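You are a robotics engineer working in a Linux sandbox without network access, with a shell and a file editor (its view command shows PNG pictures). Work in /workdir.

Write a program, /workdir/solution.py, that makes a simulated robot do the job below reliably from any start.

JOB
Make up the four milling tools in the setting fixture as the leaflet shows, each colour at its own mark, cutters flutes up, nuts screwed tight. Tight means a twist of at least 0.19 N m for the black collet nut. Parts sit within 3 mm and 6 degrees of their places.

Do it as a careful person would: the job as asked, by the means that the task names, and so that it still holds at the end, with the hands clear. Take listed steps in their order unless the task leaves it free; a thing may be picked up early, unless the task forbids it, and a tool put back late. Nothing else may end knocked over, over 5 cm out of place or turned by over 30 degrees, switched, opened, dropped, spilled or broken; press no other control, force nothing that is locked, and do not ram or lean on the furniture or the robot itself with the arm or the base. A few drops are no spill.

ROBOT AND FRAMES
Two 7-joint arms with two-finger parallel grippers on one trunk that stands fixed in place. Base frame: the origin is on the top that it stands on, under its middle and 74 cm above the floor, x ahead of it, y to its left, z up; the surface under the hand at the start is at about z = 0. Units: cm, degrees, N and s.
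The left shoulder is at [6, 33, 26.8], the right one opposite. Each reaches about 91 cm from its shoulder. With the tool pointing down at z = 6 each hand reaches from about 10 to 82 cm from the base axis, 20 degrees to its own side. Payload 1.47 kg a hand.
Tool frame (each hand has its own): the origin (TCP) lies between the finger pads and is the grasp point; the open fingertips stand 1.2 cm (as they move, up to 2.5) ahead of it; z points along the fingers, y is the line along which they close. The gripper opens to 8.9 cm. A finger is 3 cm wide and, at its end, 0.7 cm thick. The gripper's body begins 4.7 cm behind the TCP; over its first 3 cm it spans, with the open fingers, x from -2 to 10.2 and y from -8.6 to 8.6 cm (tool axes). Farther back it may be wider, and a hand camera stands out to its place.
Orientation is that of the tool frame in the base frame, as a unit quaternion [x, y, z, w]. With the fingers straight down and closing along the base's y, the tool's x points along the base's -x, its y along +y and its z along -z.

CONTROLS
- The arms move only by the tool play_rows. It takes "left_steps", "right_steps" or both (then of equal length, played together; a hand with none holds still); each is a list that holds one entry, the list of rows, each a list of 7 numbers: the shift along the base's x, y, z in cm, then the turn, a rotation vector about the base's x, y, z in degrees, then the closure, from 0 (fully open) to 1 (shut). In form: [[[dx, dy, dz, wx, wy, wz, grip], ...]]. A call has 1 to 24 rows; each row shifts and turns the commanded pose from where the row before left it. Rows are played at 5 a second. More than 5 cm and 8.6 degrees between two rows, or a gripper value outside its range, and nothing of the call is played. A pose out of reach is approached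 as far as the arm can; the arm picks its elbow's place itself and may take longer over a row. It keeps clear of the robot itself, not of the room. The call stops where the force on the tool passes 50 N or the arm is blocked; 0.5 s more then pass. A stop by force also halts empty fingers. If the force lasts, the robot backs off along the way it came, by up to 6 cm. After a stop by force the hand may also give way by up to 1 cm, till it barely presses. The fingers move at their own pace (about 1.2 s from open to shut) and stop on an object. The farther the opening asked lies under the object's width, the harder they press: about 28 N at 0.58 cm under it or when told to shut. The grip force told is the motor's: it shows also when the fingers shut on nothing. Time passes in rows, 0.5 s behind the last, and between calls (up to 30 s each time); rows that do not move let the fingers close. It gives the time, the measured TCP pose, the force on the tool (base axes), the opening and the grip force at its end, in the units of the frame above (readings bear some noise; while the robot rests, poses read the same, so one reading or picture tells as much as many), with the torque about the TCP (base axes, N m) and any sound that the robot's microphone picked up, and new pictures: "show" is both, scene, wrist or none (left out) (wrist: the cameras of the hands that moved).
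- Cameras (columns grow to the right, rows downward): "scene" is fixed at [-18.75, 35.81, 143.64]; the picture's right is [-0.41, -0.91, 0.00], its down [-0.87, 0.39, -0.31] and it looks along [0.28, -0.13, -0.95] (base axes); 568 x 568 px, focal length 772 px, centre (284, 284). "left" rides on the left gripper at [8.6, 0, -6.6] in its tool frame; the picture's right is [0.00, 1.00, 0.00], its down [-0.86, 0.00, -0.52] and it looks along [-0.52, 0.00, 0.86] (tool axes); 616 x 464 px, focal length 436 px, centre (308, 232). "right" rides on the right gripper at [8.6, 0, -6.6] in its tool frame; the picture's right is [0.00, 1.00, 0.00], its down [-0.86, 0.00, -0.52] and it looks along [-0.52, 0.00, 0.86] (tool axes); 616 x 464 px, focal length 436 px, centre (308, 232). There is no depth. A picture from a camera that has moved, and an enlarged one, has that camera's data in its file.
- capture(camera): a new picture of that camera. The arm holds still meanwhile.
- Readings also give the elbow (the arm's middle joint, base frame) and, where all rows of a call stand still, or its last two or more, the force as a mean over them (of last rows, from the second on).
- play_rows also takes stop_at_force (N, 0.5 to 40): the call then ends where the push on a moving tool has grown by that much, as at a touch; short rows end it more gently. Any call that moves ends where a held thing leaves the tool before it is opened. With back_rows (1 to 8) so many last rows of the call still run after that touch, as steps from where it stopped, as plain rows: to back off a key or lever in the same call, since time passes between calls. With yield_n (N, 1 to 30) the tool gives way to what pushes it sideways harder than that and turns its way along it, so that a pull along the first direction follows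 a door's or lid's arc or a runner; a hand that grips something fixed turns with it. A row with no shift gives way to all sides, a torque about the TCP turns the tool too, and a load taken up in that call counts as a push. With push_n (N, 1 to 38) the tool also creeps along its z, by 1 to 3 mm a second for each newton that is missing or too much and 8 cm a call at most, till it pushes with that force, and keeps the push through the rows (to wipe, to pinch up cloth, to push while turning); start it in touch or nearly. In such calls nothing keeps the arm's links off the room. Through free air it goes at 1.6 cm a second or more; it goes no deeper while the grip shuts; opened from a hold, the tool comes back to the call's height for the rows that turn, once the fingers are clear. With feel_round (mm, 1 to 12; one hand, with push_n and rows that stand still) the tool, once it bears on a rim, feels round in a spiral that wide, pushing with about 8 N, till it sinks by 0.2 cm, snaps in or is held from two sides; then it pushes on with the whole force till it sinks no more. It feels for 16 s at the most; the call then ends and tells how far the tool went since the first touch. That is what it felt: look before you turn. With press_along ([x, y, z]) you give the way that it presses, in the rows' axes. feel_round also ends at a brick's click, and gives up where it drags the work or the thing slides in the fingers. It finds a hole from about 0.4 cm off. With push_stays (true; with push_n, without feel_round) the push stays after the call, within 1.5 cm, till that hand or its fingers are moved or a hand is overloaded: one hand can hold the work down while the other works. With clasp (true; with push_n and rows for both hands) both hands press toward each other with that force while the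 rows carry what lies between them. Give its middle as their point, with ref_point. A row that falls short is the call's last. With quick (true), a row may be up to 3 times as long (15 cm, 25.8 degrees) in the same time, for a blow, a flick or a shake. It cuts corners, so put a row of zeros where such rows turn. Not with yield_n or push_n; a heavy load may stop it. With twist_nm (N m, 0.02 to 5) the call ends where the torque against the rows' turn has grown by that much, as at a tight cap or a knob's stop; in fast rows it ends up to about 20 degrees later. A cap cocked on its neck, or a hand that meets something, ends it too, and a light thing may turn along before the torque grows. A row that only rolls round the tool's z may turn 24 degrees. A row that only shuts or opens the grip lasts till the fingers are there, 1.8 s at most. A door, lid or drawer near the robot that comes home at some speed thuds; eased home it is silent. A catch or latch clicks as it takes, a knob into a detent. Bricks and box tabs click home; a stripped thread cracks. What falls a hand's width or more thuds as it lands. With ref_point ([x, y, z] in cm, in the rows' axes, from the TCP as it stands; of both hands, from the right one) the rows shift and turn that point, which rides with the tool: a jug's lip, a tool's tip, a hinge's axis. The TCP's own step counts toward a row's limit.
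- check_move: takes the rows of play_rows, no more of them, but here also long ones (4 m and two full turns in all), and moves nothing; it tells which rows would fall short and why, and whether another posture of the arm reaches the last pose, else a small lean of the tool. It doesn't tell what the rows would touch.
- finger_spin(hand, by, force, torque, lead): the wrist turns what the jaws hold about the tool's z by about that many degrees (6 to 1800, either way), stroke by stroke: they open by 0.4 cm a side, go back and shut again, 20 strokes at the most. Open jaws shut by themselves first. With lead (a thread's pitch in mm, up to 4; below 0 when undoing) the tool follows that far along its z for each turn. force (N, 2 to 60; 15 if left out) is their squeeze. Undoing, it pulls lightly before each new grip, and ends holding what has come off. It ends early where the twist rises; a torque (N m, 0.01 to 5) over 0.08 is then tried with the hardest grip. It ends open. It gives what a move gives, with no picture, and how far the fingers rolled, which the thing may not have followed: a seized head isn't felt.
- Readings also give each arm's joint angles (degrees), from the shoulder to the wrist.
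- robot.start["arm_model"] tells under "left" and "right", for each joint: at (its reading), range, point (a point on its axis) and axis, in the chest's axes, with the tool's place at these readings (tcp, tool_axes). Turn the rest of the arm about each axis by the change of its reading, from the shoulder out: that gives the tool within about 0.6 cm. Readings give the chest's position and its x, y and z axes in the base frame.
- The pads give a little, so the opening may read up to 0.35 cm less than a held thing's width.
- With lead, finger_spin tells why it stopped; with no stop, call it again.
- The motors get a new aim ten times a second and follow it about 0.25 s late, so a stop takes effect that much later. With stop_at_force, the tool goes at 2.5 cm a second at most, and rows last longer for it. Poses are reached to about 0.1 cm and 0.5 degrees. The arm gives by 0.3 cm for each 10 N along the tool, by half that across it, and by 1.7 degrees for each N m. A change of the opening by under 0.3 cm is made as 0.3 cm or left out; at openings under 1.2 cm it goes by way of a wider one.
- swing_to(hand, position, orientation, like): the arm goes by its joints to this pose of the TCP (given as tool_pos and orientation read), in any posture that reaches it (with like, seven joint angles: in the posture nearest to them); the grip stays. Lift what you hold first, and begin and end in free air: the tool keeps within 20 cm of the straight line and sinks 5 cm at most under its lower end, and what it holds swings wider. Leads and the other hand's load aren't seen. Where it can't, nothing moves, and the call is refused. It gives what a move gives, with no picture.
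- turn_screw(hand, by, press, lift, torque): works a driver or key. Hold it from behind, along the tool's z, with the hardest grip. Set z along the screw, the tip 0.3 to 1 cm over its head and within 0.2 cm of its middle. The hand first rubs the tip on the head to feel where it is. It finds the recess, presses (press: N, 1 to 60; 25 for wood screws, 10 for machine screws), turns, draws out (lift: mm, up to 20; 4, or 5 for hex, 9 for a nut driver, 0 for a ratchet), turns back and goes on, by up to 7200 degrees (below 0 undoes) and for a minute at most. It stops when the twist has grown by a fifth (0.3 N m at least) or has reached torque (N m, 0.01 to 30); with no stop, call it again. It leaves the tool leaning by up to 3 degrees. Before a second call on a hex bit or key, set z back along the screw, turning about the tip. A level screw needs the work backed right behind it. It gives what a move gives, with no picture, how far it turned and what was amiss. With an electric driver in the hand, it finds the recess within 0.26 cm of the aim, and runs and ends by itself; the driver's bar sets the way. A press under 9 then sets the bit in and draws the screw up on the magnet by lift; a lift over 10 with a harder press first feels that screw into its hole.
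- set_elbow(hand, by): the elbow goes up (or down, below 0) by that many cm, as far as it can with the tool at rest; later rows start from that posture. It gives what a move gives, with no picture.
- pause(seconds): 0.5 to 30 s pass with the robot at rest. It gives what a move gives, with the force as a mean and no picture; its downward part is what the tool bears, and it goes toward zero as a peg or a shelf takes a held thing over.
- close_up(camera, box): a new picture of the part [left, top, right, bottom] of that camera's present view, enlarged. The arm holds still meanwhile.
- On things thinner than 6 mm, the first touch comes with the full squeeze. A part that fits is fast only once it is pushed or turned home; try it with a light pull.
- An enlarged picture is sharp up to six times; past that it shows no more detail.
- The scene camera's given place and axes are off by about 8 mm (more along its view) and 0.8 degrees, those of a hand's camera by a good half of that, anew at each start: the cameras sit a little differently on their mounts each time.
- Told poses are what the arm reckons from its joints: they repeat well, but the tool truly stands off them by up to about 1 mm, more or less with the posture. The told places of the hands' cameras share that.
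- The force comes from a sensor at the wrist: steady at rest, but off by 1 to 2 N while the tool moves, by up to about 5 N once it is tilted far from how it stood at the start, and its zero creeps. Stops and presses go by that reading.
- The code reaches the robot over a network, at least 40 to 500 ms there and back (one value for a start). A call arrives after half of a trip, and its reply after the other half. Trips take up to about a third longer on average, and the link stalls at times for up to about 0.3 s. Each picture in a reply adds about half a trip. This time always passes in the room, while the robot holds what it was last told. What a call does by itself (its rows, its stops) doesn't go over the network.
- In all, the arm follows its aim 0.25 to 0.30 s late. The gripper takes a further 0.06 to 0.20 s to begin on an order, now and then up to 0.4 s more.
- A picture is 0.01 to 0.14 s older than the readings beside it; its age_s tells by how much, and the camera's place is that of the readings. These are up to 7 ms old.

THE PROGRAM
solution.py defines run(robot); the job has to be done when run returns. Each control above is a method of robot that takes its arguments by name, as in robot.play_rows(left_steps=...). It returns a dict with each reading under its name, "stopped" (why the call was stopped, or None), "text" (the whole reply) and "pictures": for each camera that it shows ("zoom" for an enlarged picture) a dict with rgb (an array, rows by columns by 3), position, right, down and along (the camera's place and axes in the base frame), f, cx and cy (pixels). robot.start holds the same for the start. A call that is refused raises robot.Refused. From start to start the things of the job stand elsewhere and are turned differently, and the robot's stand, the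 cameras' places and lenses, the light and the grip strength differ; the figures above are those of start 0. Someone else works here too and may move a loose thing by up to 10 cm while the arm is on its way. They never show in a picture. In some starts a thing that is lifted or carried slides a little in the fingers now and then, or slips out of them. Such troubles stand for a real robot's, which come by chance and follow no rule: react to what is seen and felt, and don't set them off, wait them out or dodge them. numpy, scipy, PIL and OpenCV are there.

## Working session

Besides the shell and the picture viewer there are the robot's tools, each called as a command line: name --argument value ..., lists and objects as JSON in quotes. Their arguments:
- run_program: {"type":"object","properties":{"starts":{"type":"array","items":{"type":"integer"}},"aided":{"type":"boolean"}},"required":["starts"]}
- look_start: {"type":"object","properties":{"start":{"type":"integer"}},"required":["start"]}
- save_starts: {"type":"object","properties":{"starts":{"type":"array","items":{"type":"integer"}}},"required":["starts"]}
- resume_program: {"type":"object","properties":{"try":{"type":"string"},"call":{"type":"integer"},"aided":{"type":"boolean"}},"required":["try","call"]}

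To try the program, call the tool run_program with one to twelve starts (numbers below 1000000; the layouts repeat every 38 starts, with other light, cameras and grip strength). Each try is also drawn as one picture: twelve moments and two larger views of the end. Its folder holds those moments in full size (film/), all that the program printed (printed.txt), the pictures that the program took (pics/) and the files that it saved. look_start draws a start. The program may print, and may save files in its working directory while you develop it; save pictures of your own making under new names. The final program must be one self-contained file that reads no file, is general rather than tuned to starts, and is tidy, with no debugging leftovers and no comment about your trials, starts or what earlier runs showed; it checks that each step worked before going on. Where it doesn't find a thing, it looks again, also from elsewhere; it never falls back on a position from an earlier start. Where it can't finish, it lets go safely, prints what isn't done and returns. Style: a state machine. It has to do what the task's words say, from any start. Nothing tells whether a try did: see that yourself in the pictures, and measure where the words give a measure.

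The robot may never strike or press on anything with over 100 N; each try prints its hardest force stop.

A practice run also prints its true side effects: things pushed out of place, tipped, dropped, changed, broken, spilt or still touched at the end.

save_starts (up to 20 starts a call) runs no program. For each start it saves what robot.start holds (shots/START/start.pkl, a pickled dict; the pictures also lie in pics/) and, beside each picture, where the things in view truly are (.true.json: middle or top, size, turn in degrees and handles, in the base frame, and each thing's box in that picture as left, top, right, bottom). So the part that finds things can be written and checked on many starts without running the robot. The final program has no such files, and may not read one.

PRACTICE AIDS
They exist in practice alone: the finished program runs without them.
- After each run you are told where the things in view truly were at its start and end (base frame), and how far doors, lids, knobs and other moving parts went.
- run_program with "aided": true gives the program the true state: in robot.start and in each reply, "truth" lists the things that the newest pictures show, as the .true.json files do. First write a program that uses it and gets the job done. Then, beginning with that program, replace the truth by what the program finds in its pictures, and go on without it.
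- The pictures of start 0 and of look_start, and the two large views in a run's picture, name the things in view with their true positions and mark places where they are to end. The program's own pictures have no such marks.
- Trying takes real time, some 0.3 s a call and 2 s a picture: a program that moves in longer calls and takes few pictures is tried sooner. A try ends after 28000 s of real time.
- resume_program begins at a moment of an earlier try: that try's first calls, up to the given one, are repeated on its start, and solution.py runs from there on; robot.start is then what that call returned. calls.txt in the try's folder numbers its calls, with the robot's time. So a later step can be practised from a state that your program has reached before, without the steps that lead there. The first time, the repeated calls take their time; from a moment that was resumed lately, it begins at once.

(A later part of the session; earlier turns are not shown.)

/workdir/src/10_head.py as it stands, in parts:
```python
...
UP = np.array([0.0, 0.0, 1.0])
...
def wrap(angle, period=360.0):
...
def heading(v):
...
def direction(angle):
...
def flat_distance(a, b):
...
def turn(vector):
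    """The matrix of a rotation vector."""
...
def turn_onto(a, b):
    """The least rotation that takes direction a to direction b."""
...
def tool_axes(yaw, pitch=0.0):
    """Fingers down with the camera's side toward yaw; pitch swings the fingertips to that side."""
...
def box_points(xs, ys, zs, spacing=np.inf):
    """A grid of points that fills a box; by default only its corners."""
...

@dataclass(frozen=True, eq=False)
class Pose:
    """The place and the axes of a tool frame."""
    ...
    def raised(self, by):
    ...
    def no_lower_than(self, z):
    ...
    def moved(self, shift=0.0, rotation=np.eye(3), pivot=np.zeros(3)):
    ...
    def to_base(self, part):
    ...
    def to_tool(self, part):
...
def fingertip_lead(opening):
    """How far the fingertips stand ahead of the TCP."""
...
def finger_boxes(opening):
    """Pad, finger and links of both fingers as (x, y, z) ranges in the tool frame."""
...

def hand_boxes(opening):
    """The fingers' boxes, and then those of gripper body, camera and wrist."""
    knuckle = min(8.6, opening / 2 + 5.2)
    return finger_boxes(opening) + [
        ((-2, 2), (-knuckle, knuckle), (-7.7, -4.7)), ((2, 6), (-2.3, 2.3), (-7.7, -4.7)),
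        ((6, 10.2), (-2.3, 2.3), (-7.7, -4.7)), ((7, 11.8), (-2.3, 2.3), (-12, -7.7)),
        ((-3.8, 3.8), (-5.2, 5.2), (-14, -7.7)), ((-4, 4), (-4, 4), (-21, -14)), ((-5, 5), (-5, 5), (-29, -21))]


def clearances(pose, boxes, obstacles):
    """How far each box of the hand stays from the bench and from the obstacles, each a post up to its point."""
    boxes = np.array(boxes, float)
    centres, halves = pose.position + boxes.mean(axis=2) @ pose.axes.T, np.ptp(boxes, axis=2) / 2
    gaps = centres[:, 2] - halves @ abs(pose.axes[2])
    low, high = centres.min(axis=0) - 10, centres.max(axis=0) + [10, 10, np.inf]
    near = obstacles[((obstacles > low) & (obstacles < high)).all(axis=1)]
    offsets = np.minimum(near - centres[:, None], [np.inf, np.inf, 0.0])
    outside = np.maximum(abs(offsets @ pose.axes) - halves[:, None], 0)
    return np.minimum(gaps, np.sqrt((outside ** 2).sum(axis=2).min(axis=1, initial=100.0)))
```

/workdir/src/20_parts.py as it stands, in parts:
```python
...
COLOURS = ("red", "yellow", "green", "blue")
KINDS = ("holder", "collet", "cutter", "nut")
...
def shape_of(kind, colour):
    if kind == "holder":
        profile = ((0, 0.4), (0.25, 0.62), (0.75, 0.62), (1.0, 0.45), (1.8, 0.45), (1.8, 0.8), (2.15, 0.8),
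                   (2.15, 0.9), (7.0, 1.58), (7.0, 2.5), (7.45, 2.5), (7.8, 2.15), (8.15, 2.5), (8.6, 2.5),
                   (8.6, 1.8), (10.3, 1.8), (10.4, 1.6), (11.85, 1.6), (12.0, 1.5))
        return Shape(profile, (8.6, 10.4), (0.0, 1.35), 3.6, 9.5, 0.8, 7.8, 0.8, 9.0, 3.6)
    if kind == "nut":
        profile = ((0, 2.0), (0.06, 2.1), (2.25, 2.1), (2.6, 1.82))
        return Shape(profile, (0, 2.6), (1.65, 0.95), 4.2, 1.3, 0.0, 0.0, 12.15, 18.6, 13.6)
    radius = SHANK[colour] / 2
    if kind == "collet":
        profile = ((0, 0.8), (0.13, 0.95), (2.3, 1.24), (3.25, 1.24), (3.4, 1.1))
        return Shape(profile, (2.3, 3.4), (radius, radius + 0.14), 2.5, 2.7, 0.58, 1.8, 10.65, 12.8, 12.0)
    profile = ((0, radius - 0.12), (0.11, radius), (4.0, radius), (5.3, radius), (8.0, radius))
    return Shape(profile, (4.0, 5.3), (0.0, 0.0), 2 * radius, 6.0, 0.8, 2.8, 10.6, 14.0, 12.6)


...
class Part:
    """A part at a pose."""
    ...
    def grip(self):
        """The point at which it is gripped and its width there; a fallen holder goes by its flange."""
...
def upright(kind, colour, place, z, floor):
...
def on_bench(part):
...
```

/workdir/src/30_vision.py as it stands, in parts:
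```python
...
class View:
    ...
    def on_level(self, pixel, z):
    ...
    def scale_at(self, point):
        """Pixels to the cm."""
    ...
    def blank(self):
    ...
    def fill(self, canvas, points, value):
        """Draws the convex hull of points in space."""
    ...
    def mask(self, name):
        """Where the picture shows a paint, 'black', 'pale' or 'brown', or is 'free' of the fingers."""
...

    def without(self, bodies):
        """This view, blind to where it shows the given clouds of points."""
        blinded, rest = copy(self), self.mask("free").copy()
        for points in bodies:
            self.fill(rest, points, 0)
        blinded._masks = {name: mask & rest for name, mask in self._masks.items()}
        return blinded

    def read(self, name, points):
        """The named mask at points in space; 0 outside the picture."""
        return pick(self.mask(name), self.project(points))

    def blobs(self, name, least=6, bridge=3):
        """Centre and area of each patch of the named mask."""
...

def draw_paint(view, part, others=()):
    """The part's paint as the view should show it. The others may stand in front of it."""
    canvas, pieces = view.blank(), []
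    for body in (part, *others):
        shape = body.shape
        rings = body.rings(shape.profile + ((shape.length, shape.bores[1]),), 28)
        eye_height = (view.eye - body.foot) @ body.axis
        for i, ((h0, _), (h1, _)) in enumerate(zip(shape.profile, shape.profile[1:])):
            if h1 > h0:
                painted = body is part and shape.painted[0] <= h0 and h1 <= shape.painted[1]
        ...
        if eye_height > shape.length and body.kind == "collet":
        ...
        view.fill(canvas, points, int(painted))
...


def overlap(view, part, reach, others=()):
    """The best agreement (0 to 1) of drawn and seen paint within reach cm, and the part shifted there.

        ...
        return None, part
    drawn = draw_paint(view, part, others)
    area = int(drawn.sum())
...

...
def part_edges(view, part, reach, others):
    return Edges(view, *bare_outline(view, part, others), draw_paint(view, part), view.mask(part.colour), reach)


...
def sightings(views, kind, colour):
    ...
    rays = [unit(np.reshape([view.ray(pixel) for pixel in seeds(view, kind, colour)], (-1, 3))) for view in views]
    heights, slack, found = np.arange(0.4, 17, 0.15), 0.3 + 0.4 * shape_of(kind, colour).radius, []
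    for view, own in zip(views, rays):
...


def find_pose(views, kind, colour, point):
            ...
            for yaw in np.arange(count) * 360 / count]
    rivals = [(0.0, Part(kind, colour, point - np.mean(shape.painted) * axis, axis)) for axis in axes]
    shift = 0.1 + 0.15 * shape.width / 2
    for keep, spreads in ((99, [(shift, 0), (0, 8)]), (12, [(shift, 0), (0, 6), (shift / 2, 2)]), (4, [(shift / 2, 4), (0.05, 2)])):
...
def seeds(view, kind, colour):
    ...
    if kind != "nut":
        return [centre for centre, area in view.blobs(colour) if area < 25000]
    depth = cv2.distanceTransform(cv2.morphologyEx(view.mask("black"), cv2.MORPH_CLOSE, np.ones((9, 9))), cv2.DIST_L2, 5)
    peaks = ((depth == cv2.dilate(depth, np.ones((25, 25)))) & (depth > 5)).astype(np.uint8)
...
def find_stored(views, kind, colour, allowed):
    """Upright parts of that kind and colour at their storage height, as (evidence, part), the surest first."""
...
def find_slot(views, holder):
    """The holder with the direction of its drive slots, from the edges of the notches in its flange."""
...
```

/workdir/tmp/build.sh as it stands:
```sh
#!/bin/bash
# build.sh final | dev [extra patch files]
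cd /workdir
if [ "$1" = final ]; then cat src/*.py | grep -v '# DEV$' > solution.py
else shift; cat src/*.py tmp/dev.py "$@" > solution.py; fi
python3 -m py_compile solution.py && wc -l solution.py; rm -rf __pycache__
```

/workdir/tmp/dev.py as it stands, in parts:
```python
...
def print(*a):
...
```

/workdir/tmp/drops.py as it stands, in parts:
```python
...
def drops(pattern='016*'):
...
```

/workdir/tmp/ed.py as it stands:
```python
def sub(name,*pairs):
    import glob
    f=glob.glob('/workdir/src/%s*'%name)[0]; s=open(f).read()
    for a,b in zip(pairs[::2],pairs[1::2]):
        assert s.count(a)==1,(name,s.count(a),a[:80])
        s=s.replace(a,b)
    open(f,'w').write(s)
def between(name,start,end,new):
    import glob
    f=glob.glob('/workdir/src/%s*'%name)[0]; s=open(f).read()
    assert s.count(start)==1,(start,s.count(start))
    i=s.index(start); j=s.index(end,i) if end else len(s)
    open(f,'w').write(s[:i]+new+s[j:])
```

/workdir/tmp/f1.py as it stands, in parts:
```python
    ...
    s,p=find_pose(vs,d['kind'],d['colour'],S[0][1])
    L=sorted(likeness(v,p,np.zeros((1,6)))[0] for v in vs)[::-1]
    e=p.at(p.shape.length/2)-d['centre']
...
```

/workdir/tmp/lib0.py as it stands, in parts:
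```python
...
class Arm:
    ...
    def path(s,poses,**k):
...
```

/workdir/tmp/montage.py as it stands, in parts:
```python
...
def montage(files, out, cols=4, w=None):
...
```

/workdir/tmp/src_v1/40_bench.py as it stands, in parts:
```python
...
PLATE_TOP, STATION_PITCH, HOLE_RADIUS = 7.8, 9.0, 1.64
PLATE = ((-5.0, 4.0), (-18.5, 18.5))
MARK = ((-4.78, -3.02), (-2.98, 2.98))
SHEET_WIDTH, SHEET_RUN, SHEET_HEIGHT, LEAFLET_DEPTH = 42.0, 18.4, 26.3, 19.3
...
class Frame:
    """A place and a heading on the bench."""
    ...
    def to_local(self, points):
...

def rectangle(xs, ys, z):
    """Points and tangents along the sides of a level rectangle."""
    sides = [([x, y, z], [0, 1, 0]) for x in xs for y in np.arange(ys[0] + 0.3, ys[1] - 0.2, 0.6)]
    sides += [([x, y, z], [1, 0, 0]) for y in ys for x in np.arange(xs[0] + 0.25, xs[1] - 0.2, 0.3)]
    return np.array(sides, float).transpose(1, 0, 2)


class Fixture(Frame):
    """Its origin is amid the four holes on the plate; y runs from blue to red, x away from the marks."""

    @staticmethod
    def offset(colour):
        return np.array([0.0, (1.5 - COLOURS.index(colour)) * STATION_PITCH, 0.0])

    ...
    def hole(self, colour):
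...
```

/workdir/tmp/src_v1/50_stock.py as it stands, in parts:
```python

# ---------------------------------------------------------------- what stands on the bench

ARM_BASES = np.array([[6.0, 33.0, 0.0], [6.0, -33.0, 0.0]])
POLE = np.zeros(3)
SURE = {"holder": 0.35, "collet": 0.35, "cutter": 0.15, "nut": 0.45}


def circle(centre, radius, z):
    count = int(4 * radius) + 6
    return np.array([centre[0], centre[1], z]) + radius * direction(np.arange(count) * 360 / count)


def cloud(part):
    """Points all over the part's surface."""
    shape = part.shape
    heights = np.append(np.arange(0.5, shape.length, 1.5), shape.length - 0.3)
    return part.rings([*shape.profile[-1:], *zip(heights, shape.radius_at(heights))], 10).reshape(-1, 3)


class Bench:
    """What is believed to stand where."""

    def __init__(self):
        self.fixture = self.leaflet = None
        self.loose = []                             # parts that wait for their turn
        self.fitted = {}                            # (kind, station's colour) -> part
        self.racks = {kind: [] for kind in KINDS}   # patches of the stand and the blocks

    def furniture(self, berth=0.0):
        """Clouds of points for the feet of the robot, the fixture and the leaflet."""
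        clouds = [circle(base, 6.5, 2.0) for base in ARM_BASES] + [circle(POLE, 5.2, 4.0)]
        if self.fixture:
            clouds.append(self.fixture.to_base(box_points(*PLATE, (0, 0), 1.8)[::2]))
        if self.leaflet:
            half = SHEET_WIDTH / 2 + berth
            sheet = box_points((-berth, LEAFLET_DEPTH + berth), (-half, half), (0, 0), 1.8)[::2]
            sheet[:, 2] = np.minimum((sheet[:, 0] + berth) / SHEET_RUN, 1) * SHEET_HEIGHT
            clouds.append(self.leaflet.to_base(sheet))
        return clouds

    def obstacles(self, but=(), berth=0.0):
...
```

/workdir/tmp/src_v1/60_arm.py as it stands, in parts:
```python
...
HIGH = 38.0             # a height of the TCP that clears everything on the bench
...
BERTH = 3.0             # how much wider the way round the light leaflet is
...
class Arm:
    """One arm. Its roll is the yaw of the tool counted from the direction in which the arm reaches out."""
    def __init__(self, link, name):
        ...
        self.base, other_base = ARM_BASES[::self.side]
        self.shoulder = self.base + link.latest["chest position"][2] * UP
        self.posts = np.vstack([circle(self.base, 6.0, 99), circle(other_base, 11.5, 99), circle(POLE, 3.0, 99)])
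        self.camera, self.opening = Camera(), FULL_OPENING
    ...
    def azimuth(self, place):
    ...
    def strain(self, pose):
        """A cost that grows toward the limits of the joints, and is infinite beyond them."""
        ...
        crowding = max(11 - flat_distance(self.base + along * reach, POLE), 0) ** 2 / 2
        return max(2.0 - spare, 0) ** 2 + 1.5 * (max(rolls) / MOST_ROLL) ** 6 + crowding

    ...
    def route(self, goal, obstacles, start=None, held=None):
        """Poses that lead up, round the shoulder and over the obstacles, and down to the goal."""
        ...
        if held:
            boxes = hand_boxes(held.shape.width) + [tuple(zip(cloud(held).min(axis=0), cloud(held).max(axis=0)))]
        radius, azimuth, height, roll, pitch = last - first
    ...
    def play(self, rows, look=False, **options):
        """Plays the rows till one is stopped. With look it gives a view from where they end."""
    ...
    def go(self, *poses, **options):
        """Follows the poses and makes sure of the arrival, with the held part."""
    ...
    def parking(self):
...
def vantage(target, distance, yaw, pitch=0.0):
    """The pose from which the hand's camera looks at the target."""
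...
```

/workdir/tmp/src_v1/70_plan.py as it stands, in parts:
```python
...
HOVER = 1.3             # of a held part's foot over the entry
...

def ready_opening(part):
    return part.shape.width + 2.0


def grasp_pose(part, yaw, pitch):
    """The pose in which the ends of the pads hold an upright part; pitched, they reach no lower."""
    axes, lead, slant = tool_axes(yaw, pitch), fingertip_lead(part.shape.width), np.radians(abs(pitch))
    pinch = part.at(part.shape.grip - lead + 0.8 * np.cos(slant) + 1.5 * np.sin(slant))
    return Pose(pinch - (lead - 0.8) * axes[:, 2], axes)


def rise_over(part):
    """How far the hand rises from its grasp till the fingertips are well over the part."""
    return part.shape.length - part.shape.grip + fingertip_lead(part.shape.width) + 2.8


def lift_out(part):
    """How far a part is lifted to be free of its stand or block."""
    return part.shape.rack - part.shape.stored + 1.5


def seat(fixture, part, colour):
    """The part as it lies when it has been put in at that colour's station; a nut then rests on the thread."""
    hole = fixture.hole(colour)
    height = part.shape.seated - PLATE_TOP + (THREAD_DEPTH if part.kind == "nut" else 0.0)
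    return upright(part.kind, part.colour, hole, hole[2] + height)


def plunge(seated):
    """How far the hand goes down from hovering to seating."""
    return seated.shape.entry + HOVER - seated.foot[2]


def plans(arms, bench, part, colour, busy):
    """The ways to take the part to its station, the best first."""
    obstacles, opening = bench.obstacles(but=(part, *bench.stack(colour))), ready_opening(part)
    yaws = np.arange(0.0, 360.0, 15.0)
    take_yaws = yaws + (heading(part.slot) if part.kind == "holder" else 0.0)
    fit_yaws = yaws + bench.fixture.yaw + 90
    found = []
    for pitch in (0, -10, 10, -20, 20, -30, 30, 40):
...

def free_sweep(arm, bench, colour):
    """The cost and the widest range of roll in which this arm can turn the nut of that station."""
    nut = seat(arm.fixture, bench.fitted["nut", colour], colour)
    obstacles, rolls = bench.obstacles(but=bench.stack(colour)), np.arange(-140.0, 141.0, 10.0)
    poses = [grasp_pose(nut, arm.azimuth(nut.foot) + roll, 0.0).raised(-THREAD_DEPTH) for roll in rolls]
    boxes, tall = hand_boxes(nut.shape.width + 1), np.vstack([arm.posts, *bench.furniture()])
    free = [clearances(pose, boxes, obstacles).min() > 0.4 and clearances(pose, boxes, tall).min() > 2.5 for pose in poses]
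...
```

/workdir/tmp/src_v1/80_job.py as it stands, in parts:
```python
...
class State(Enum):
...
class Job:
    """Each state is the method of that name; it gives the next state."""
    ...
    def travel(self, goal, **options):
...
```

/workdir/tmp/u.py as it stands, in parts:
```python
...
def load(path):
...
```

View /workdir/tmp/m.jpg

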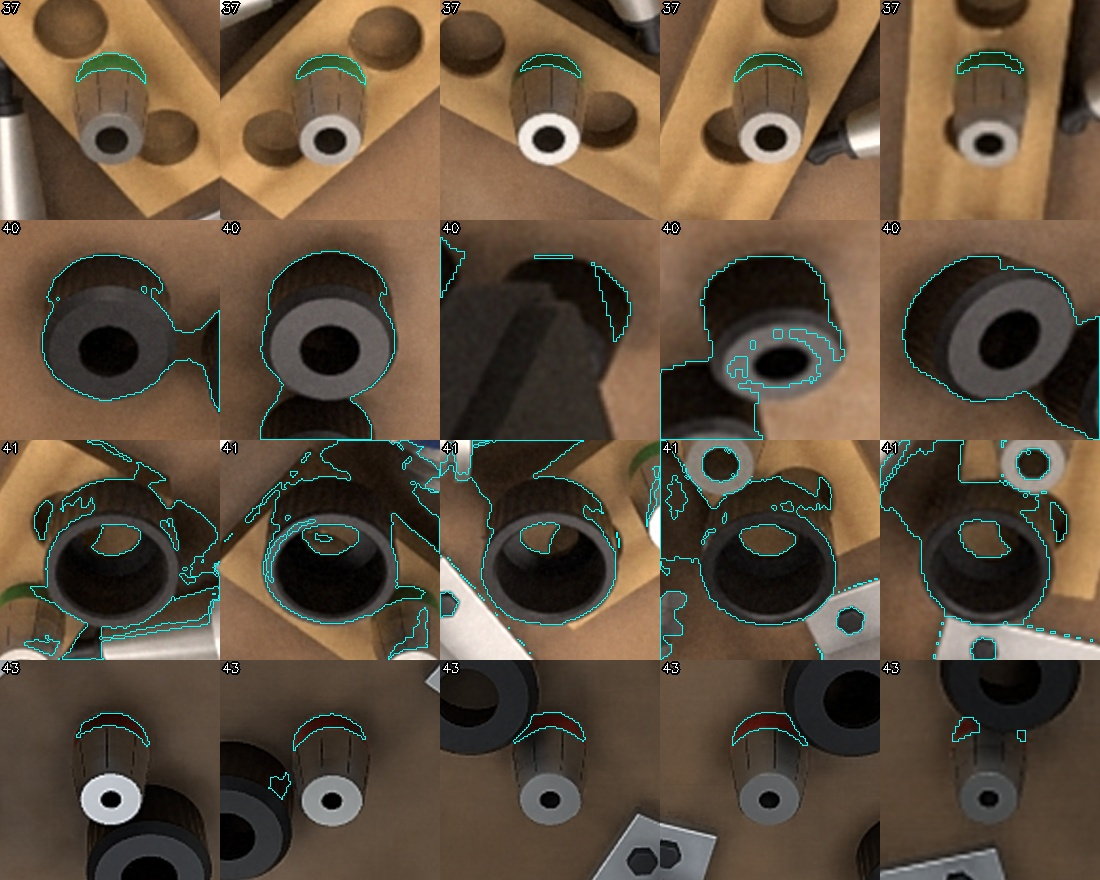

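```bash
cd /workdir/tmp && python3 - <<'E'
from ed import *
sub('20','(1.65, 0.95)','(1.76, 0.95)')
between('30','def draw_paint','def overlap','''def draw_paint(view, part):
    """The part's paint as the view should show it."""
    shape, canvas, pieces = part.shape, view.blank(), []
    rings = part.rings(shape.profile + ((shape.length, shape.bores[1]),), 28)
    eye_height = (view.eye - part.foot) @ part.axis
    for i, ((h0, _), (h1, _)) in enumerate(zip(shape.profile, shape.profile[1:])):
        if h1 > h0:
            painted = shape.painted[0] <= h0 and h1 <= shape.painted[1]
            pieces.append((abs(np.clip(eye_height, h0, h1) - eye_height), rings[i:i + 2], painted))
    if eye_height > shape.length and part.kind == "collet":
        pieces.append((0.0, rings[-1], False))
    for _, points, painted in sorted(pieces, key=lambda piece: -piece[0]):
        view.fill(canvas, points, int(painted))
    return canvas


''')
sub('30','def overlap(view, part, reach, others=()):','def overlap(view, part, reach):','draw_paint(view, part, others)','draw_paint(view, part)',
'np.arange(0.4, 17, 0.15)','np.arange(-0.8, 17, 0.15)',
'''    rivals = [(0.0, Part(kind, colour, point - np.mean(shape.painted) * axis, axis)) for axis in axes]
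''','''    rivals = [(0.0, Part(kind, colour, point + lift * UP - np.mean(shape.painted) * axis, axis))
              for axis in axes for lift in ((-0.8, 0.0, 0.8, 1.6) if abs(axis[2]) > 0.99 else (0.0,))]
''',
'''        return [centre for centre, area in view.blobs(colour) if area < 25000]
''','''        widest = 1.4 + 2.2 * shape_of(kind, colour).radius
        return [centre for centre, area in view.blobs(colour) if area ** 0.5 < widest * view.scale_at(view.on_level(centre, 9.0))]
''')
between('30','    def without(self','    def read(','''    def without(self, bodies, parts=()):
        """This view, blind to where it shows the given clouds of points, and to the paint of the given parts."""
        blinded, rest = copy(self), self.mask("free").copy()
        for points in bodies:
            self.fill(rest, points, 0)
        blinded._masks = {name: mask & rest for name, mask in self._masks.items()}
        for part in parts:
            rim = int(min(0.3 * self.scale_at(part.middle), 12)) + 1
            blinded._masks[part.colour] &= 1 - cv2.dilate(draw_paint(self, part), np.ones((2 * rim + 1,) * 2))
        return blinded

''')
between('40','def rectangle(','class Fixture','''def rectangle(xs, ys, z):
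    """Points and tangents along the sides of a level rectangle."""
    sides = [([x, y, z], [0, 1, 0]) for x in xs for y in np.arange(ys[0] + 0.3, ys[1] - 0.2, 0.6)]
    sides += [([x, y, z], [1, 0, 0]) for y in ys for x in np.arange(xs[0] + 0.25, xs[1] - 0.2, 0.3)]
    return np.array(sides, float).transpose(1, 0, 2)


def slab(xs, ys):
    """Points all over a level rectangle, closest along its sides."""
    return np.vstack([rectangle(xs, ys, 0.0)[0], box_points(xs, ys, (0, 0), 1.8)[::2]])


''')
open('/workdir/src/50_stock.py','w').write('''

# ---------------------------------------------------------------- what stands on the bench

ARM_BASES = np.array([[6.0, 33.0, 0.0], [6.0, -33.0, 0.0]])
POLE = np.zeros(3)
SURE = {"holder": 0.35, "collet": 0.35, "cutter": 0.15, "nut": 0.45}
RACK_MARGIN = {"holder": 4.0, "collet": 2.5, "cutter": 2.5}


def circle(centre, radius, z):
    count = int(4 * radius) + 6
    return np.array([centre[0], centre[1], z]) + radius * direction(np.arange(count) * 360 / count)


def rack_top(parts):
    """Points over the stand or block that holds these parts."""
    feet = np.array([part.foot[:2] for part in parts], np.float32)
    apart = np.linalg.norm(feet[:, None] - feet, axis=2)
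    centre, sides, yaw = cv2.minAreaRect(feet[apart[apart.sum(axis=1).argmin()] < 14])
    x, y = np.array(sides) / 2 + RACK_MARGIN[parts[0].kind]
    return Frame(np.append(centre, parts[0].shape.rack), yaw).to_base(slab((-x, x), (-y, y)))


class Bench:
    """What is believed to stand where."""

    def __init__(self):
        self.fixture = self.leaflet = None
        self.loose = []     # parts that wait for their turn
        self.fitted = {}    # (kind, station's colour) -> part
        self.racks = []     # clouds of points for the stand and the blocks

    def feet(self):
        return [circle(base, 6.5, 2.0) for base in ARM_BASES] + [circle(POLE, 5.2, 4.0)]

    def plate(self):
        return [self.fixture.to_base(slab(*PLATE))] if self.fixture else []

    def sheet(self, berth=0.0):
        if not self.leaflet:
            return []
        half = SHEET_WIDTH / 2 + berth
        points = box_points((-berth, LEAFLET_DEPTH + berth), (-half, half), (0, 0), 1.8)[::2]
        points[:, 2] = np.minimum((points[:, 0] + berth) / SHEET_RUN, 1) * SHEET_HEIGHT
        return [self.leaflet.to_base(points)]

    def parts(self):
        return [*self.loose, *self.fitted.values()]

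    def obstacles(self, but=(), berth=0.0):
        parts = [part.cloud for part in self.parts() if part not in but]
        return np.vstack(self.feet() + self.plate() + self.sheet(berth) + self.racks + parts)

    def stack(self, colour):
        return [self.fitted[kind, colour] for kind in KINDS if (kind, colour) in self.fitted]

    def open_ground(self, place):
        """Whether a loose part could be there."""
        if not (-12 < place[0] < 80 and abs(place[1]) < 88) or flat_distance(place, POLE) < 5.5:
            return False
        x, y, _ = self.leaflet.to_local(place)
        under_leaflet = 1 < x < SHEET_RUN and abs(y) < SHEET_WIDTH / 2 - 1
        return not under_leaflet and all(flat_distance(place, base) > 6.5 for base in ARM_BASES)

    def open_spots(self, but):
        """A few places round the fixture that are farthest from everything, each with that distance."""
        places = self.fixture.to_base(box_points((-18, 15), (-44, 44), (-PLATE_TOP, -PLATE_TOP), 3.0)[::2])
        obstacles, spots = self.obstacles(but).T, []
        rooms = np.array([flat_distance(obstacles, place).min() for place in places])
        for i in np.argsort(-rooms):
            if all(flat_distance(places[i], place) > 11 for place, _ in spots):
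                spots.append((places[i], rooms[i]))
        return spots[:6]

    def take_stock(self, views, kind):
        """Finds the parts of a kind that stand ready."""
        bodies = self.feet() + self.plate() + self.sheet() + [part.cloud for part in self.loose]
        views, parts = [view.without(bodies) for view in views], []
        for colour, count in [("black", len(COLOURS))] if kind == "nut" else [(colour, 1) for colour in COLOURS]:
            parts += [part for score, part in find_stored(views, kind, colour, self.open_ground)[:count] if score > SURE[kind]]
        self.loose += [find_slot(views, part) if kind == "holder" else part for part in parts]
        if parts and kind in RACK_MARGIN:
            self.racks.append(rack_top(parts))

    def unexplained(self, views):
        """The views without the leaflet, the marks and the paint of the known parts."""
        marks = self.fixture.to_base(box_points((PLATE[0][0], MARK[0][1] + 0.2), PLATE[1], (0, 0)))
        return [view.without([marks, *self.sheet(), *self.feet()], self.parts()) for view in views]

    def add(self, part):
        """Takes note of a part that has been found, and of what it stands in or lies on."""
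        points, (pinch, _) = self.obstacles(), part.grip
        under = points[(flat_distance(points.T, pinch) < 1.7) & (points[:, 2] < pinch[2] - 0.2)]
        floor = under[:, 2].max(initial=0.0)
        if part.standing and abs(part.foot[2] - part.shape.stored) < 0.25:
            floor = max(floor, part.shape.rack)
        self.loose.append(replace(part, floor=floor))

    def forget(self, part):
        self.loose = [other for other in self.loose if other is not part]
''')
sub('60','circle(other_base, 11.5, 99)','circle(other_base, 8.0, 99)',
'''        self.shoulder = self.base + link.latest["chest position"][2] * UP
''','''        self.shoulder, self.other_shoulder = ARM_BASES[::self.side] + link.latest["chest position"][2] * UP
''',
'''        return max(2.0 - spare, 0) ** 2''','''        crowding += max(26 - np.linalg.norm(pose.position - 20 * pose.axes[:, 2] - self.other_shoulder), 0) ** 2 / 20
        return max(2.0 - spare, 0) ** 2''',
'''            boxes = hand_boxes(held.shape.width) + [tuple(zip(cloud(held).min(axis=0), cloud(held).max(axis=0)))]''',
'''            boxes = hand_boxes(held.shape.width) + [tuple(zip(held.cloud.min(axis=0), held.cloud.max(axis=0)))]''')
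between('70','@dataclass(frozen=True, eq=False)\nclass Plan','def free_sweep','''def ready_opening(part):
    return part.grip[1] + (2.0 if part.standing else 1.2)


def grasp_pose(part, yaw, pitch):
    """The pose in which the ends of the pads hold the part, as low as its floor lets them."""
    (pinch, width), axes = part.grip, tool_axes(yaw, pitch)
    lead, depth = fingertip_lead(width), min(0.55 if part.standing else 1.3, pinch[2] - part.floor - 0.08)
    position = pinch - axes @ [-np.clip(pitch / 40, -0.5, 0.5), 0, lead - 1.0]
    position[2] = pinch[2] - depth + abs(axes[2]) @ [1.5, 0, lead]
    return Pose(position, axes)


def rise_over(part):
    """How far the hand rises from its grasp till the fingertips are well over the part."""
    return part.cloud[:, 2].max() - part.grip[0][2] + 3.4


def lift_out(part):
    """How far a part is lifted to be free of what it stands in."""
    return max(part.floor - part.cloud[:, 2].min(), 0) + 1.5


def seat(fixture, kind, colour):
    """The part of that kind as it stands when it has been put in at that colour's station."""
    part = upright(kind, "black" if kind == "nut" else colour, fixture.hole(colour), shape_of(kind, colour).seated, PLATE_TOP)
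    return replace(part, slot=direction(fixture.yaw + 90)) if kind == "holder" else part


def plunge(seated):
    """How far the hand goes down from hovering to seating."""
    return seated.shape.entry + HOVER - seated.foot[2]


def bring(axes, held, goal):
    """The pose, turned much as the given axes are, in which the held part lies as the goal does."""
    pose = Pose(np.zeros(3), axes)
    part = pose.to_base(held)
    rotation = turn_onto(part.axis, goal.axis)
    if goal.slot is not None and part.slot is not None:
        twist = wrap(heading(goal.slot) - heading(rotation @ part.slot), 180)
        rotation = turn(UP * twist * (abs(twist) < 20)) @ rotation
    return pose.moved(goal.foot - part.foot, rotation, part.foot)


@dataclass(frozen=True, eq=False)
class Plan:
    """Which arm takes a part, and the yaw and pitch of its hand where it takes it and where it puts it."""
    cost: float
    arm: Arm
    take: tuple
    put: tuple
    stopover: Part = None   # the part as it is laid on the bench, if it needs a new grip to get to its station

    def kinship(self, other):
        """How much the two plans have in common, from 0 to 5."""
        same = [abs(wrap(np.subtract(a, b))).sum() < 40 for a, b in ((self.take, other.take), (self.put, other.put))]
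        return (self.arm is other.arm) * (1 + 2 * sum(same))

    def hover(self, held, goal):
        return bring(tool_axes(*self.put), held, goal).raised(3.0 if self.stopover else plunge(goal))


class Planner:
    """Finds the ways to take a part to its station. A grip's slant is the angle of the fingers to the part's axis."""

    def __init__(self, arms, bench, part, colour):
        self.arms, self.bench, self.part = arms, bench, part
        self.seats = {arm: seat(arm.fixture, part.kind, colour) for arm in arms}
        self.obstacles, self.round_seat = (bench.obstacles(but) for but in ([part], [part, *bench.stack(colour)]))
        self.grips = cache(self.grips)

    def grips(self, arm, part, slant):
        """Cost, yaw and pitch of the poses in which the arm can hold the part with that slant, the best first."""
        if abs(part.axis[2]) < 0.978:
            yaws = heading(part.axis) + np.array([0.0, 180.0])
        else:
            yaws = np.arange(0.0, 360.0, 15.0) + (0.0 if part.slot is None else heading(part.slot))
        obstacles, opening = self.round_seat if part is self.seats[arm] else self.obstacles, ready_opening(part)
        found = []
        for yaw in yaws:
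            pitch = wrap(slant - np.degrees(np.arctan2(part.axis @ direction(yaw), part.axis[2])))
            if abs(pitch) < 95:
                pose = grasp_pose(part, yaw, pitch)
                cost = arm.cost(pose, opening, obstacles)
                if cost < np.inf and clearances(pose, body_boxes(opening), part.cloud).min() > 0.3:
                    found.append((cost + arm.strain(pose.raised(8.0)) / 2 + abs(pitch) / 20, yaw, pitch))
        return sorted(grip for grip in found if grip[0] < np.inf)

    def transfers(self, arm, source, target, slant):
        """The best few plans to move a part from one pose to another with that slant."""
        takes = self.grips(arm, source, slant)
        puts, keyed = takes and self.grips(arm, target, slant), source.slot is not None and target.slot is not None
        sweep = arm.azimuth(target.foot) - arm.azimuth(source.foot)

        def cost(take, put):
            rolls = [wrap(grip[1] - arm.azimuth(part.foot)) for grip, part in ((take, source), (put, target))]
            total = take[0] + put[0] + abs(rolls[0] - rolls[1]) / 300 + abs(sweep) / 200
            if keyed:
                to_slot = wrap(take[1] - heading(source.slot), 180)
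                total += abs(to_slot) / 60 + 8 * (abs(wrap(put[1] - heading(target.slot) - to_slot, 180)) > 1)
            return total

        pairs = [min((cost(take, put), take[1:], put[1:]) for put in puts) for take in takes if puts]
        return [Plan(total, arm, take, put) for total, take, put in pairs]

    def ways(self, source, targets):
        """Plans from the source to each arm's target, with ever more slant till there are enough good ones."""
        found = []
        for slant in sorted(range(-180, 180, 10), key=abs):
            if sum(plan.cost < abs(slant) / 10 for plan in found) > 5:
                break
            found += [plan for arm in self.arms for plan in self.transfers(arm, source, targets[arm], slant)]
        return found

    def direct(self):
        return self.ways(self.part, self.seats)

    def stopovers(self):
        """Plans that lay the part on the open bench, so that it can go on to its station from there."""
        part, found = self.part, []
        axes = [turn((110 if part.tilt > 130 else 90) * direction(yaw)) @ UP for yaw in np.arange(0.0, 360.0, 30.0)]
        if part.kind in ("collet", "nut") and part.tilt < 50:
            axes = [UP]
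        for (place, room), axis in product(self.bench.open_spots([part]), axes):
            spare = room - part.shape.length / 2
            if spare > 2.0:
                laid = on_bench(Part(part.kind, part.colour, place - axis * part.shape.length / 2, axis))
                onward = min((plan.cost for plan in self.ways(laid, self.seats)), default=None)
                if onward is not None:
                    found += [replace(plan, cost=plan.cost + onward + 3 + 10 / spare, stopover=laid)
                              for plan in self.ways(part, dict.fromkeys(self.arms, laid))]
        return found

    def rehearsal(self, plan):
        """A few poses along the whole way of the plan, for the robot to check."""
        arm, goal, take = plan.arm, plan.stopover or self.seats[plan.arm], grasp_pose(self.part, *plan.take)
        held = take.to_tool(self.part)
        there = arm.route(take.raised(rise_over(self.part)), self.bench.obstacles(berth=BERTH))
        across = arm.route(plan.hover(held, goal), self.bench.obstacles([self.part], BERTH), take, held)
        return [*thinned(there), take, *thinned(across), bring(tool_axes(*plan.put), held, goal)]


def thinned(poses):
    return [poses[i] for i in sorted({*np.linspace(0, max(len(poses) - 2, 0), 9).astype(int), len(poses) - 1})]


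''')
between('10','def hand_boxes','def clearances','''def body_boxes(opening):
    """The same for gripper body, camera and wrist."""
    knuckle = min(8.6, opening / 2 + 5.2)
    return [((-2, 2), (-knuckle, knuckle), (-7.7, -4.7)), ((2, 6), (-2.3, 2.3), (-7.7, -4.7)),
            ((6, 10.2), (-2.3, 2.3), (-7.7, -4.7)), ((7, 11.8), (-2.3, 2.3), (-12, -7.7)),
            ((-3.8, 3.8), (-5.2, 5.2), (-14, -7.7)), ((-4, 4), (-4, 4), (-21, -14)), ((-5, 5), (-5, 5), (-29, -21))]


def hand_boxes(opening):
    return finger_boxes(opening) + body_boxes(opening)


''')
sub('70','nut = seat(arm.fixture, bench.fitted["nut", colour], colour)','nut = seat(arm.fixture, "nut", colour)','*bench.furniture()]','*bench.sheet()]')
E
sed -i 's/likeness(v,p,np.zeros((1,6)))/likeness(v,p)/' f1.py; (python3 f1.py 0 > f0.txt & python3 f1.py 1 > f1.txt; wait); cat f0.txt f1.txt | grep -E "BAD|none|180"; cat f0.txt f1.txt | wc -l
```

```text
18 119 cutter none
37 122 gre col sup 3.9 off 1.9 s 0.83 [0.86 0.83 0.82 0.8 ] err 0.07 dz 0.05 tilt 179/180 4s 
41 122 bla nut sup 3.9 off 2.2 s 0.74 [0.8  0.79 0.7  0.68] err 0.05 dz 0.04 tilt 179/180 5s 
43 124 red col sup 3.4 off 1.4 s 0.79 [0.85 0.83 0.76 0.74] err 0.08 dz 0.07 tilt 180/180 3s 
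49 124 blu cut sup 1.9 off 0.6 s 0.46 [ 0.66  0.44 -0.11] err 1.75 dz -1.75 tilt 82/90 2s BAD
50
```

```bash
cd /workdir/tmp && python3 - <<'E'
from ed import *
sub('70','if sum(plan.cost < abs(slant) / 10 for plan in found) > 5:','if source.standing and sum(plan.cost < abs(slant) / 10 for plan in found) > 5:')
E
cat > g1.py <<'E'
from drops import *
import pickle,os,sys
class L: latest={'chest position':[0,0,26.8]}
if not os.path.exists('cases.pkl'):
    PS=dict(pickle.load(open('poses0.pkl','rb'))+pickle.load(open('poses1.pkl','rb'))); out=[]
    tp=lambda p:(p.kind,p.colour,p.foot,p.axis,p.slot,p.shape.rack)
    for i,d in enumerate(drops()):
        if i in PS and i!=49:
            x=d['x']; first=[y for y in d['V'] if y['loose']][0]
            out.append((i,d['run'],d['station'],PS[i],(x['fixture'].origin,x['fixture'].yaw),(x['leaflet'].origin,x['leaflet'].yaw),[tp(p) for p in x['loose']],{k:tp(p) for k,p in x['fitted'].items()},[tp(p) for p in first['loose']]))
    pickle.dump(out,open('cases.pkl','wb'))
def cases():
  for i,run,st,p,fx,lf,loose,fitted,first in pickle.load(open('cases.pkl','rb')):
    b=Bench(); b.fixture=Fixture(*fx); b.leaflet=Frame(*lf); b.loose=[Part(*q) for q in loose]; b.fitted={k:Part(*q) for k,q in fitted.items()}
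    b.racks=[rack_top([Part(*q) for q in first if q[0]==k]) for k in KINDS[:3]]
    arms=[Arm(L,n) for n in('left','right')]
    for a in arms: a.fixture=b.fixture
    b.add(Part(*p)); yield i,run,st,b,arms,b.loose[-1]
if __name__=='__main__':
  for i,run,st,b,arms,p in cases():
    t=time.time(); pl=Planner(arms,b,p,st); D=sorted(pl.direct(),key=lambda q:q.cost); t1=time.time()-t
    f=lambda D:'%3d %s %5.1f %3.0f>%3.0f'%(len(D),D[0].arm.name[0],D[0].cost,D[0].take[1],D[0].put[1]) if D else '  NONE             '
    R=sorted(pl.stopovers(),key=lambda q:q.cost) if not D or D[0].cost>9 else None
    print('%2d'%i,run,p.kind[:3],'%3.0f'%p.tilt,'fl %4.1f'%p.floor,'%4.0f%4.0f'%tuple(b.fixture.to_local(p.middle)[:2]),f(D),'' if R is None else '| '+f(R)+' %.0fs'%(time.time()-t),flush=True)
E
python3 g1.py
```

```text
 0 118 hol  68 fl  2.6  -17 -24   6 l   5.8  -8> 60 
 1 118 hol  76 fl  0.0   14 -16   NONE              |   NONE              1s
 2 118 hol  90 fl  0.0   13  -2   3 r  10.0  20>-70 |  81 r  13.5  10> 10 1s
 3 118 col  83 fl  0.0    6 -14   NONE              |   NONE              2s
 4 118 col  83 fl  0.0    9 -30   NONE              |   NONE              2s
 5 118 col  84 fl  0.0   10 -26   4 l  11.5   4>-80 | 390 l  27.1  -6>  0 2s
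 6 118 col  72 fl  0.0    1 -21   8 l   6.8  -8>-80 
 7 118 cut  90 fl  1.8    5 -29   4 l   7.9  20>-70 
 8 118 cut  76 fl  0.0    5 -21   NONE              |   NONE              1s
 9 118 cut  90 fl  0.0    8  -6   NONE              |   NONE              1s
10 118 cut   0 fl  2.8   15 -27  28 l   0.1  -0>  0 
11 119 hol  90 fl  0.0   11  22   NONE              |  40 l  19.3  -0>  0 1s
12 119 hol  76 fl  0.0    9  26   NONE              |   NONE              1s
13 119 hol   0 fl  7.8   -9  29  22 l   2.3 -20>-20 
14 119 col  81 fl  0.0   -3  23   NONE              |   NONE              3s
15 119 col  83 fl  0.0   -9   6   NONE              |  48 r  39.9 -27>-20 3s
16 119 col   0 fl  7.8    3 -11  42 l   0.0   0>  0 
17 119 col  82 fl  0.0    3 -24  13 r  11.1  22>-60 | 233 l  28.6 -12>-20 2s
19 119 cut  90 fl  0.0   11  -9   NONE              |   NONE              1s
20 119 cut  89 fl  0.0    5 -10   NONE              |   NONE              1s
21 119 cut  90 fl  0.0    4 -13   NONE              |   NONE              1s
22 120 col  84 fl  0.0    7  -9   NONE              |   NONE              2s
23 120 col  83 fl  0.0    7   4   NONE              |   NONE              2s
24 120 col   1 fl  7.8    3 -16  17 l   0.0  -0>  0 
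25 120 cut  90 fl  0.0   11 -15   NONE              |   NONE              2s
26 120 cut  90 fl  0.0   12 -10   NONE              |   NONE              2s
27 120 cut  91 fl  0.0   10 -14   NONE              |   NONE              2s
28 120 cut  90 fl  0.0   36 -29   NONE              |   NONE              2s
29 121 hol  76 fl  0.0   13  11   8 r  13.2  16>-60 |  92 r  20.1   6> 20 2s
30 121 col  45 fl 12.8    1  12  38 l   2.4 -35> 10 
31 121 col   1 fl  0.0    6  -1  11 l   5.7 -10>-10 
32 121 col  61 fl  1.8    3 -42   5 r   5.6  11>-50 
33 121 cut  90 fl  7.8    3   8   6 l   8.7  20>-70 
34 121 cut  90 fl  0.0    7 -12   NONE              |   NONE              2s
35 122 hol  75 fl  0.0   10 -23   NONE              |   NONE              3s
36 122 col  84 fl  0.0    7 -17   2 l  17.8  -6>-90 | 253 r  28.5 -16>-10 3s
37 122 col 179 fl  1.8    3 -29   NONE              | 646 r  31.1  40>-30 3s
38 122 cut  90 fl  0.0   20 -22   NONE              |   NONE              2s
39 122 cut  91 fl  0.0   16 -18   NONE              |   NONE              2s
40 122 nut   0 fl  0.0   -6 -32   3 l   7.6  40> 40 
41 122 nut 179 fl  1.8    3 -25   NONE              | 763 r  18.0 -31> 40 3s
42 124 hol   0 fl  7.8  -10  40  21 r   0.3   0>  0 
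43 124 col 180 fl  0.0   -6 -25   NONE              | 242 l  31.3 -20> 50 3s
44 124 col  83 fl  0.0   -7 -12   NONE              |   NONE              2s
45 124 col  83 fl  0.8   -4 -27   NONE              |   NONE              2s
46 124 cut 105 fl  0.0   -3 -41   NONE              |   NONE              2s
47 124 cut  90 fl  0.0    5 -29   NONE              |   NONE              2s
48 124 cut 110 fl  0.0   -2 -33   NONE              |   NONE              2s
```

```bash
cd /workdir/tmp && cat > g2.py <<'E'
from g1 import *
ims=[]
for i,run,st,b,arms,p in cases():
    if i not in (1,3,4,8,9,12,14,15,19,20,22,23,25,26,27,28,34,35,38,39,44,45,46,47,48): continue
    im=np.full((240,240,3),255,np.uint8); c=p.grip[0]; k=7
    px=lambda q:(int(120-(q[1]-c[1])*k),int(120-(q[0]-c[0])*k))
    O=b.obstacles([p])
    for q in O[np.argsort(O[:,2])]: cv2.circle(im,px(q),2,tuple(int(a) for a in cv2.applyColorMap(np.uint8([[min(q[2]*16,255)]]),cv2.COLORMAP_TURBO)[0,0]),-1)
    for q in p.cloud: cv2.circle(im,px(q),1,(255,0,255),-1)
    g=[clearances(grasp_pose(p,heading(p.axis)+a,0),hand_boxes(ready_opening(p)),O) for a in(0,180)]
    cv2.putText(im,'%d %s'%(i,p.kind),(2,12),0,.45,(0,0,0),1)
    print(i,p.kind[:3],'lf %.1f,%.0f'%tuple(b.leaflet.to_local(c)[:2]),[np.where(x<.1)[0].tolist() for x in g],[[round(min(a.strain(grasp_pose(p,heading(p.axis)+y,0)),99)) for y in (0,180)] for a in arms])
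    cv2.rectangle(im,(0,0),(239,239),0); ims.append(im)
montage(ims,'m.jpg',5)
E
python3 g2.py 2>&1 | grep -v Warn
```

```text
1 hol lf 3.2,-17 [[3, 4, 5, 6], [0, 1, 2, 6]] [[0, 0], [0, 1]]
3 col lf -4.8,-14 [[0, 1, 2, 6, 7, 8], [3, 4, 5, 6]] [[99, 0], [0, 0]]
4 col lf 0.1,-30 [[4, 6], [1, 6]] [[0, 1], [0, 0]]
8 cut lf -5.1,-23 [[0, 1, 6], [3, 4, 6]] [[0, 0], [99, 0]]
9 cut lf -2.7,-7 [[0, 3, 8, 9], [0, 3, 7, 8]] [[0, 1], [0, 0]]
12 hol lf -2.5,18 [[8, 9], []] [[0, 99], [2, 3]]
14 col lf -12.9,17 [[2, 3, 4, 5, 6, 7, 8], [0, 1, 2, 5, 6, 7, 8]] [[99, 99], [1, 1]]
15 col lf -21.8,1 [[6, 7, 8, 9], [6]] [[0, 99], [0, 0]]
19 cut lf -4.3,-15 [[0, 3, 6], [0, 3, 6]] [[1, 0], [0, 0]]
20 cut lf -9.9,-16 [[0, 1, 2, 3, 6, 7, 8, 9], [0, 3, 4, 5, 6, 7]] [[99, 0], [0, 0]]
22 col lf -8.5,-12 [[3, 4, 5, 6, 7, 8, 10], [0, 1, 2, 6, 10]] [[0, 1], [1, 0]]
23 col lf -8.3,1 [[3, 4, 5, 6], [0, 1, 2, 6, 7, 8]] [[0, 1], [0, 0]]
25 cut lf -4.0,-16 [[0, 3], [0, 3]] [[1, 0], [0, 0]]
26 cut lf -3.3,-11 [[0, 3], [0, 3]] [[1, 0], [0, 0]]
27 cut lf -5.8,-15 [[0, 3, 6, 8, 9], [0, 3, 6]] [[99, 0], [0, 0]]
28 cut lf 19.7,-31 [[0, 3], [0, 3]] [[99, 99], [99, 0]]
34 cut lf -10.7,-9 [[0, 2, 3, 6], [0, 3, 5, 6]] [[1, 0], [0, 0]]
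35 hol lf -11.9,-26 [[3, 4, 5, 6], [0, 1, 2, 6]] [[3, 2], [0, 0]]
38 cut lf -1.7,-22 [[0, 3], [0, 3]] [[99, 99], [0, 0]]
39 cut lf -5.2,-19 [[0, 3], [0, 3]] [[1, 0], [0, 0]]
44 col lf -15.1,-13 [[0, 1, 2, 6, 7, 8], [3, 4, 5, 6, 7, 8]] [[0, 0], [0, 1]]
45 col lf -10.6,-28 [[0, 1], [3, 4]] [[0, 0], [99, 0]]
46 cut lf -9.8,-41 [[0, 3], [0, 3]] [[0, 1], [99, 99]]
47 cut lf -2.4,-28 [[0, 1, 3], [0, 3, 4]] [[0, 1], [0, 0]]
48 cut lf -10.0,-33 [[0, 3], [0, 3]] [[0, 99], [99, 99]]
```

View /workdir/tmp/m.jpg

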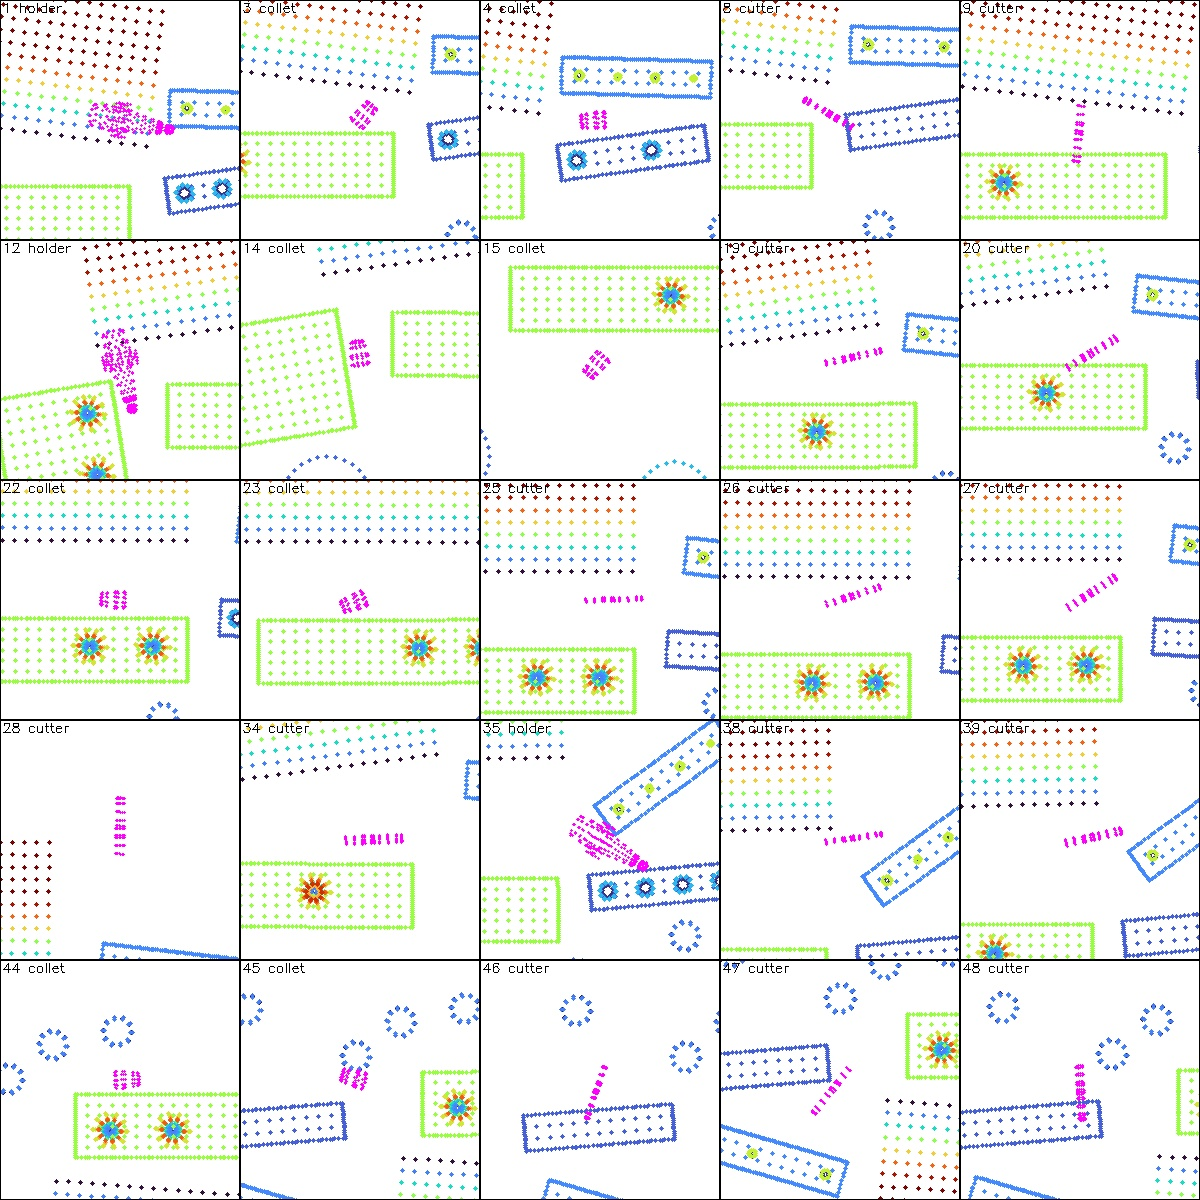

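```bash
cd /workdir/tmp && cat > p_hand.py <<'E'
def _survey(s):
    for s.arm in sorted(s.arms, key=lambda arm: -arm.side * arm.pose.position[1]):
        s.arm.go(s.arm.pose.no_lower_than(HIGH)); s.travel(s.arm.parking())
    l,r=s.arms; at=np.array([30.,14,32])
    s.arm=l; s.travel(Pose(at,tool_axes(90)))
    s.arm=r; s.travel(vantage(at+5*UP,27,-90,-59))
    for yaw,ops in ((90,(1.8,3.7,6.2,8.9)),(0,(3.7,))):
        l.go(Pose(at,tool_axes(yaw)))
        for op in ops: l.grip(op); r.play([],look=True)
    return State.DONE
Job.survey=_survey
Job.report=lambda s:None
E
./build.sh dev tmp/p_hand.py
```

```text
1732 solution.py
```

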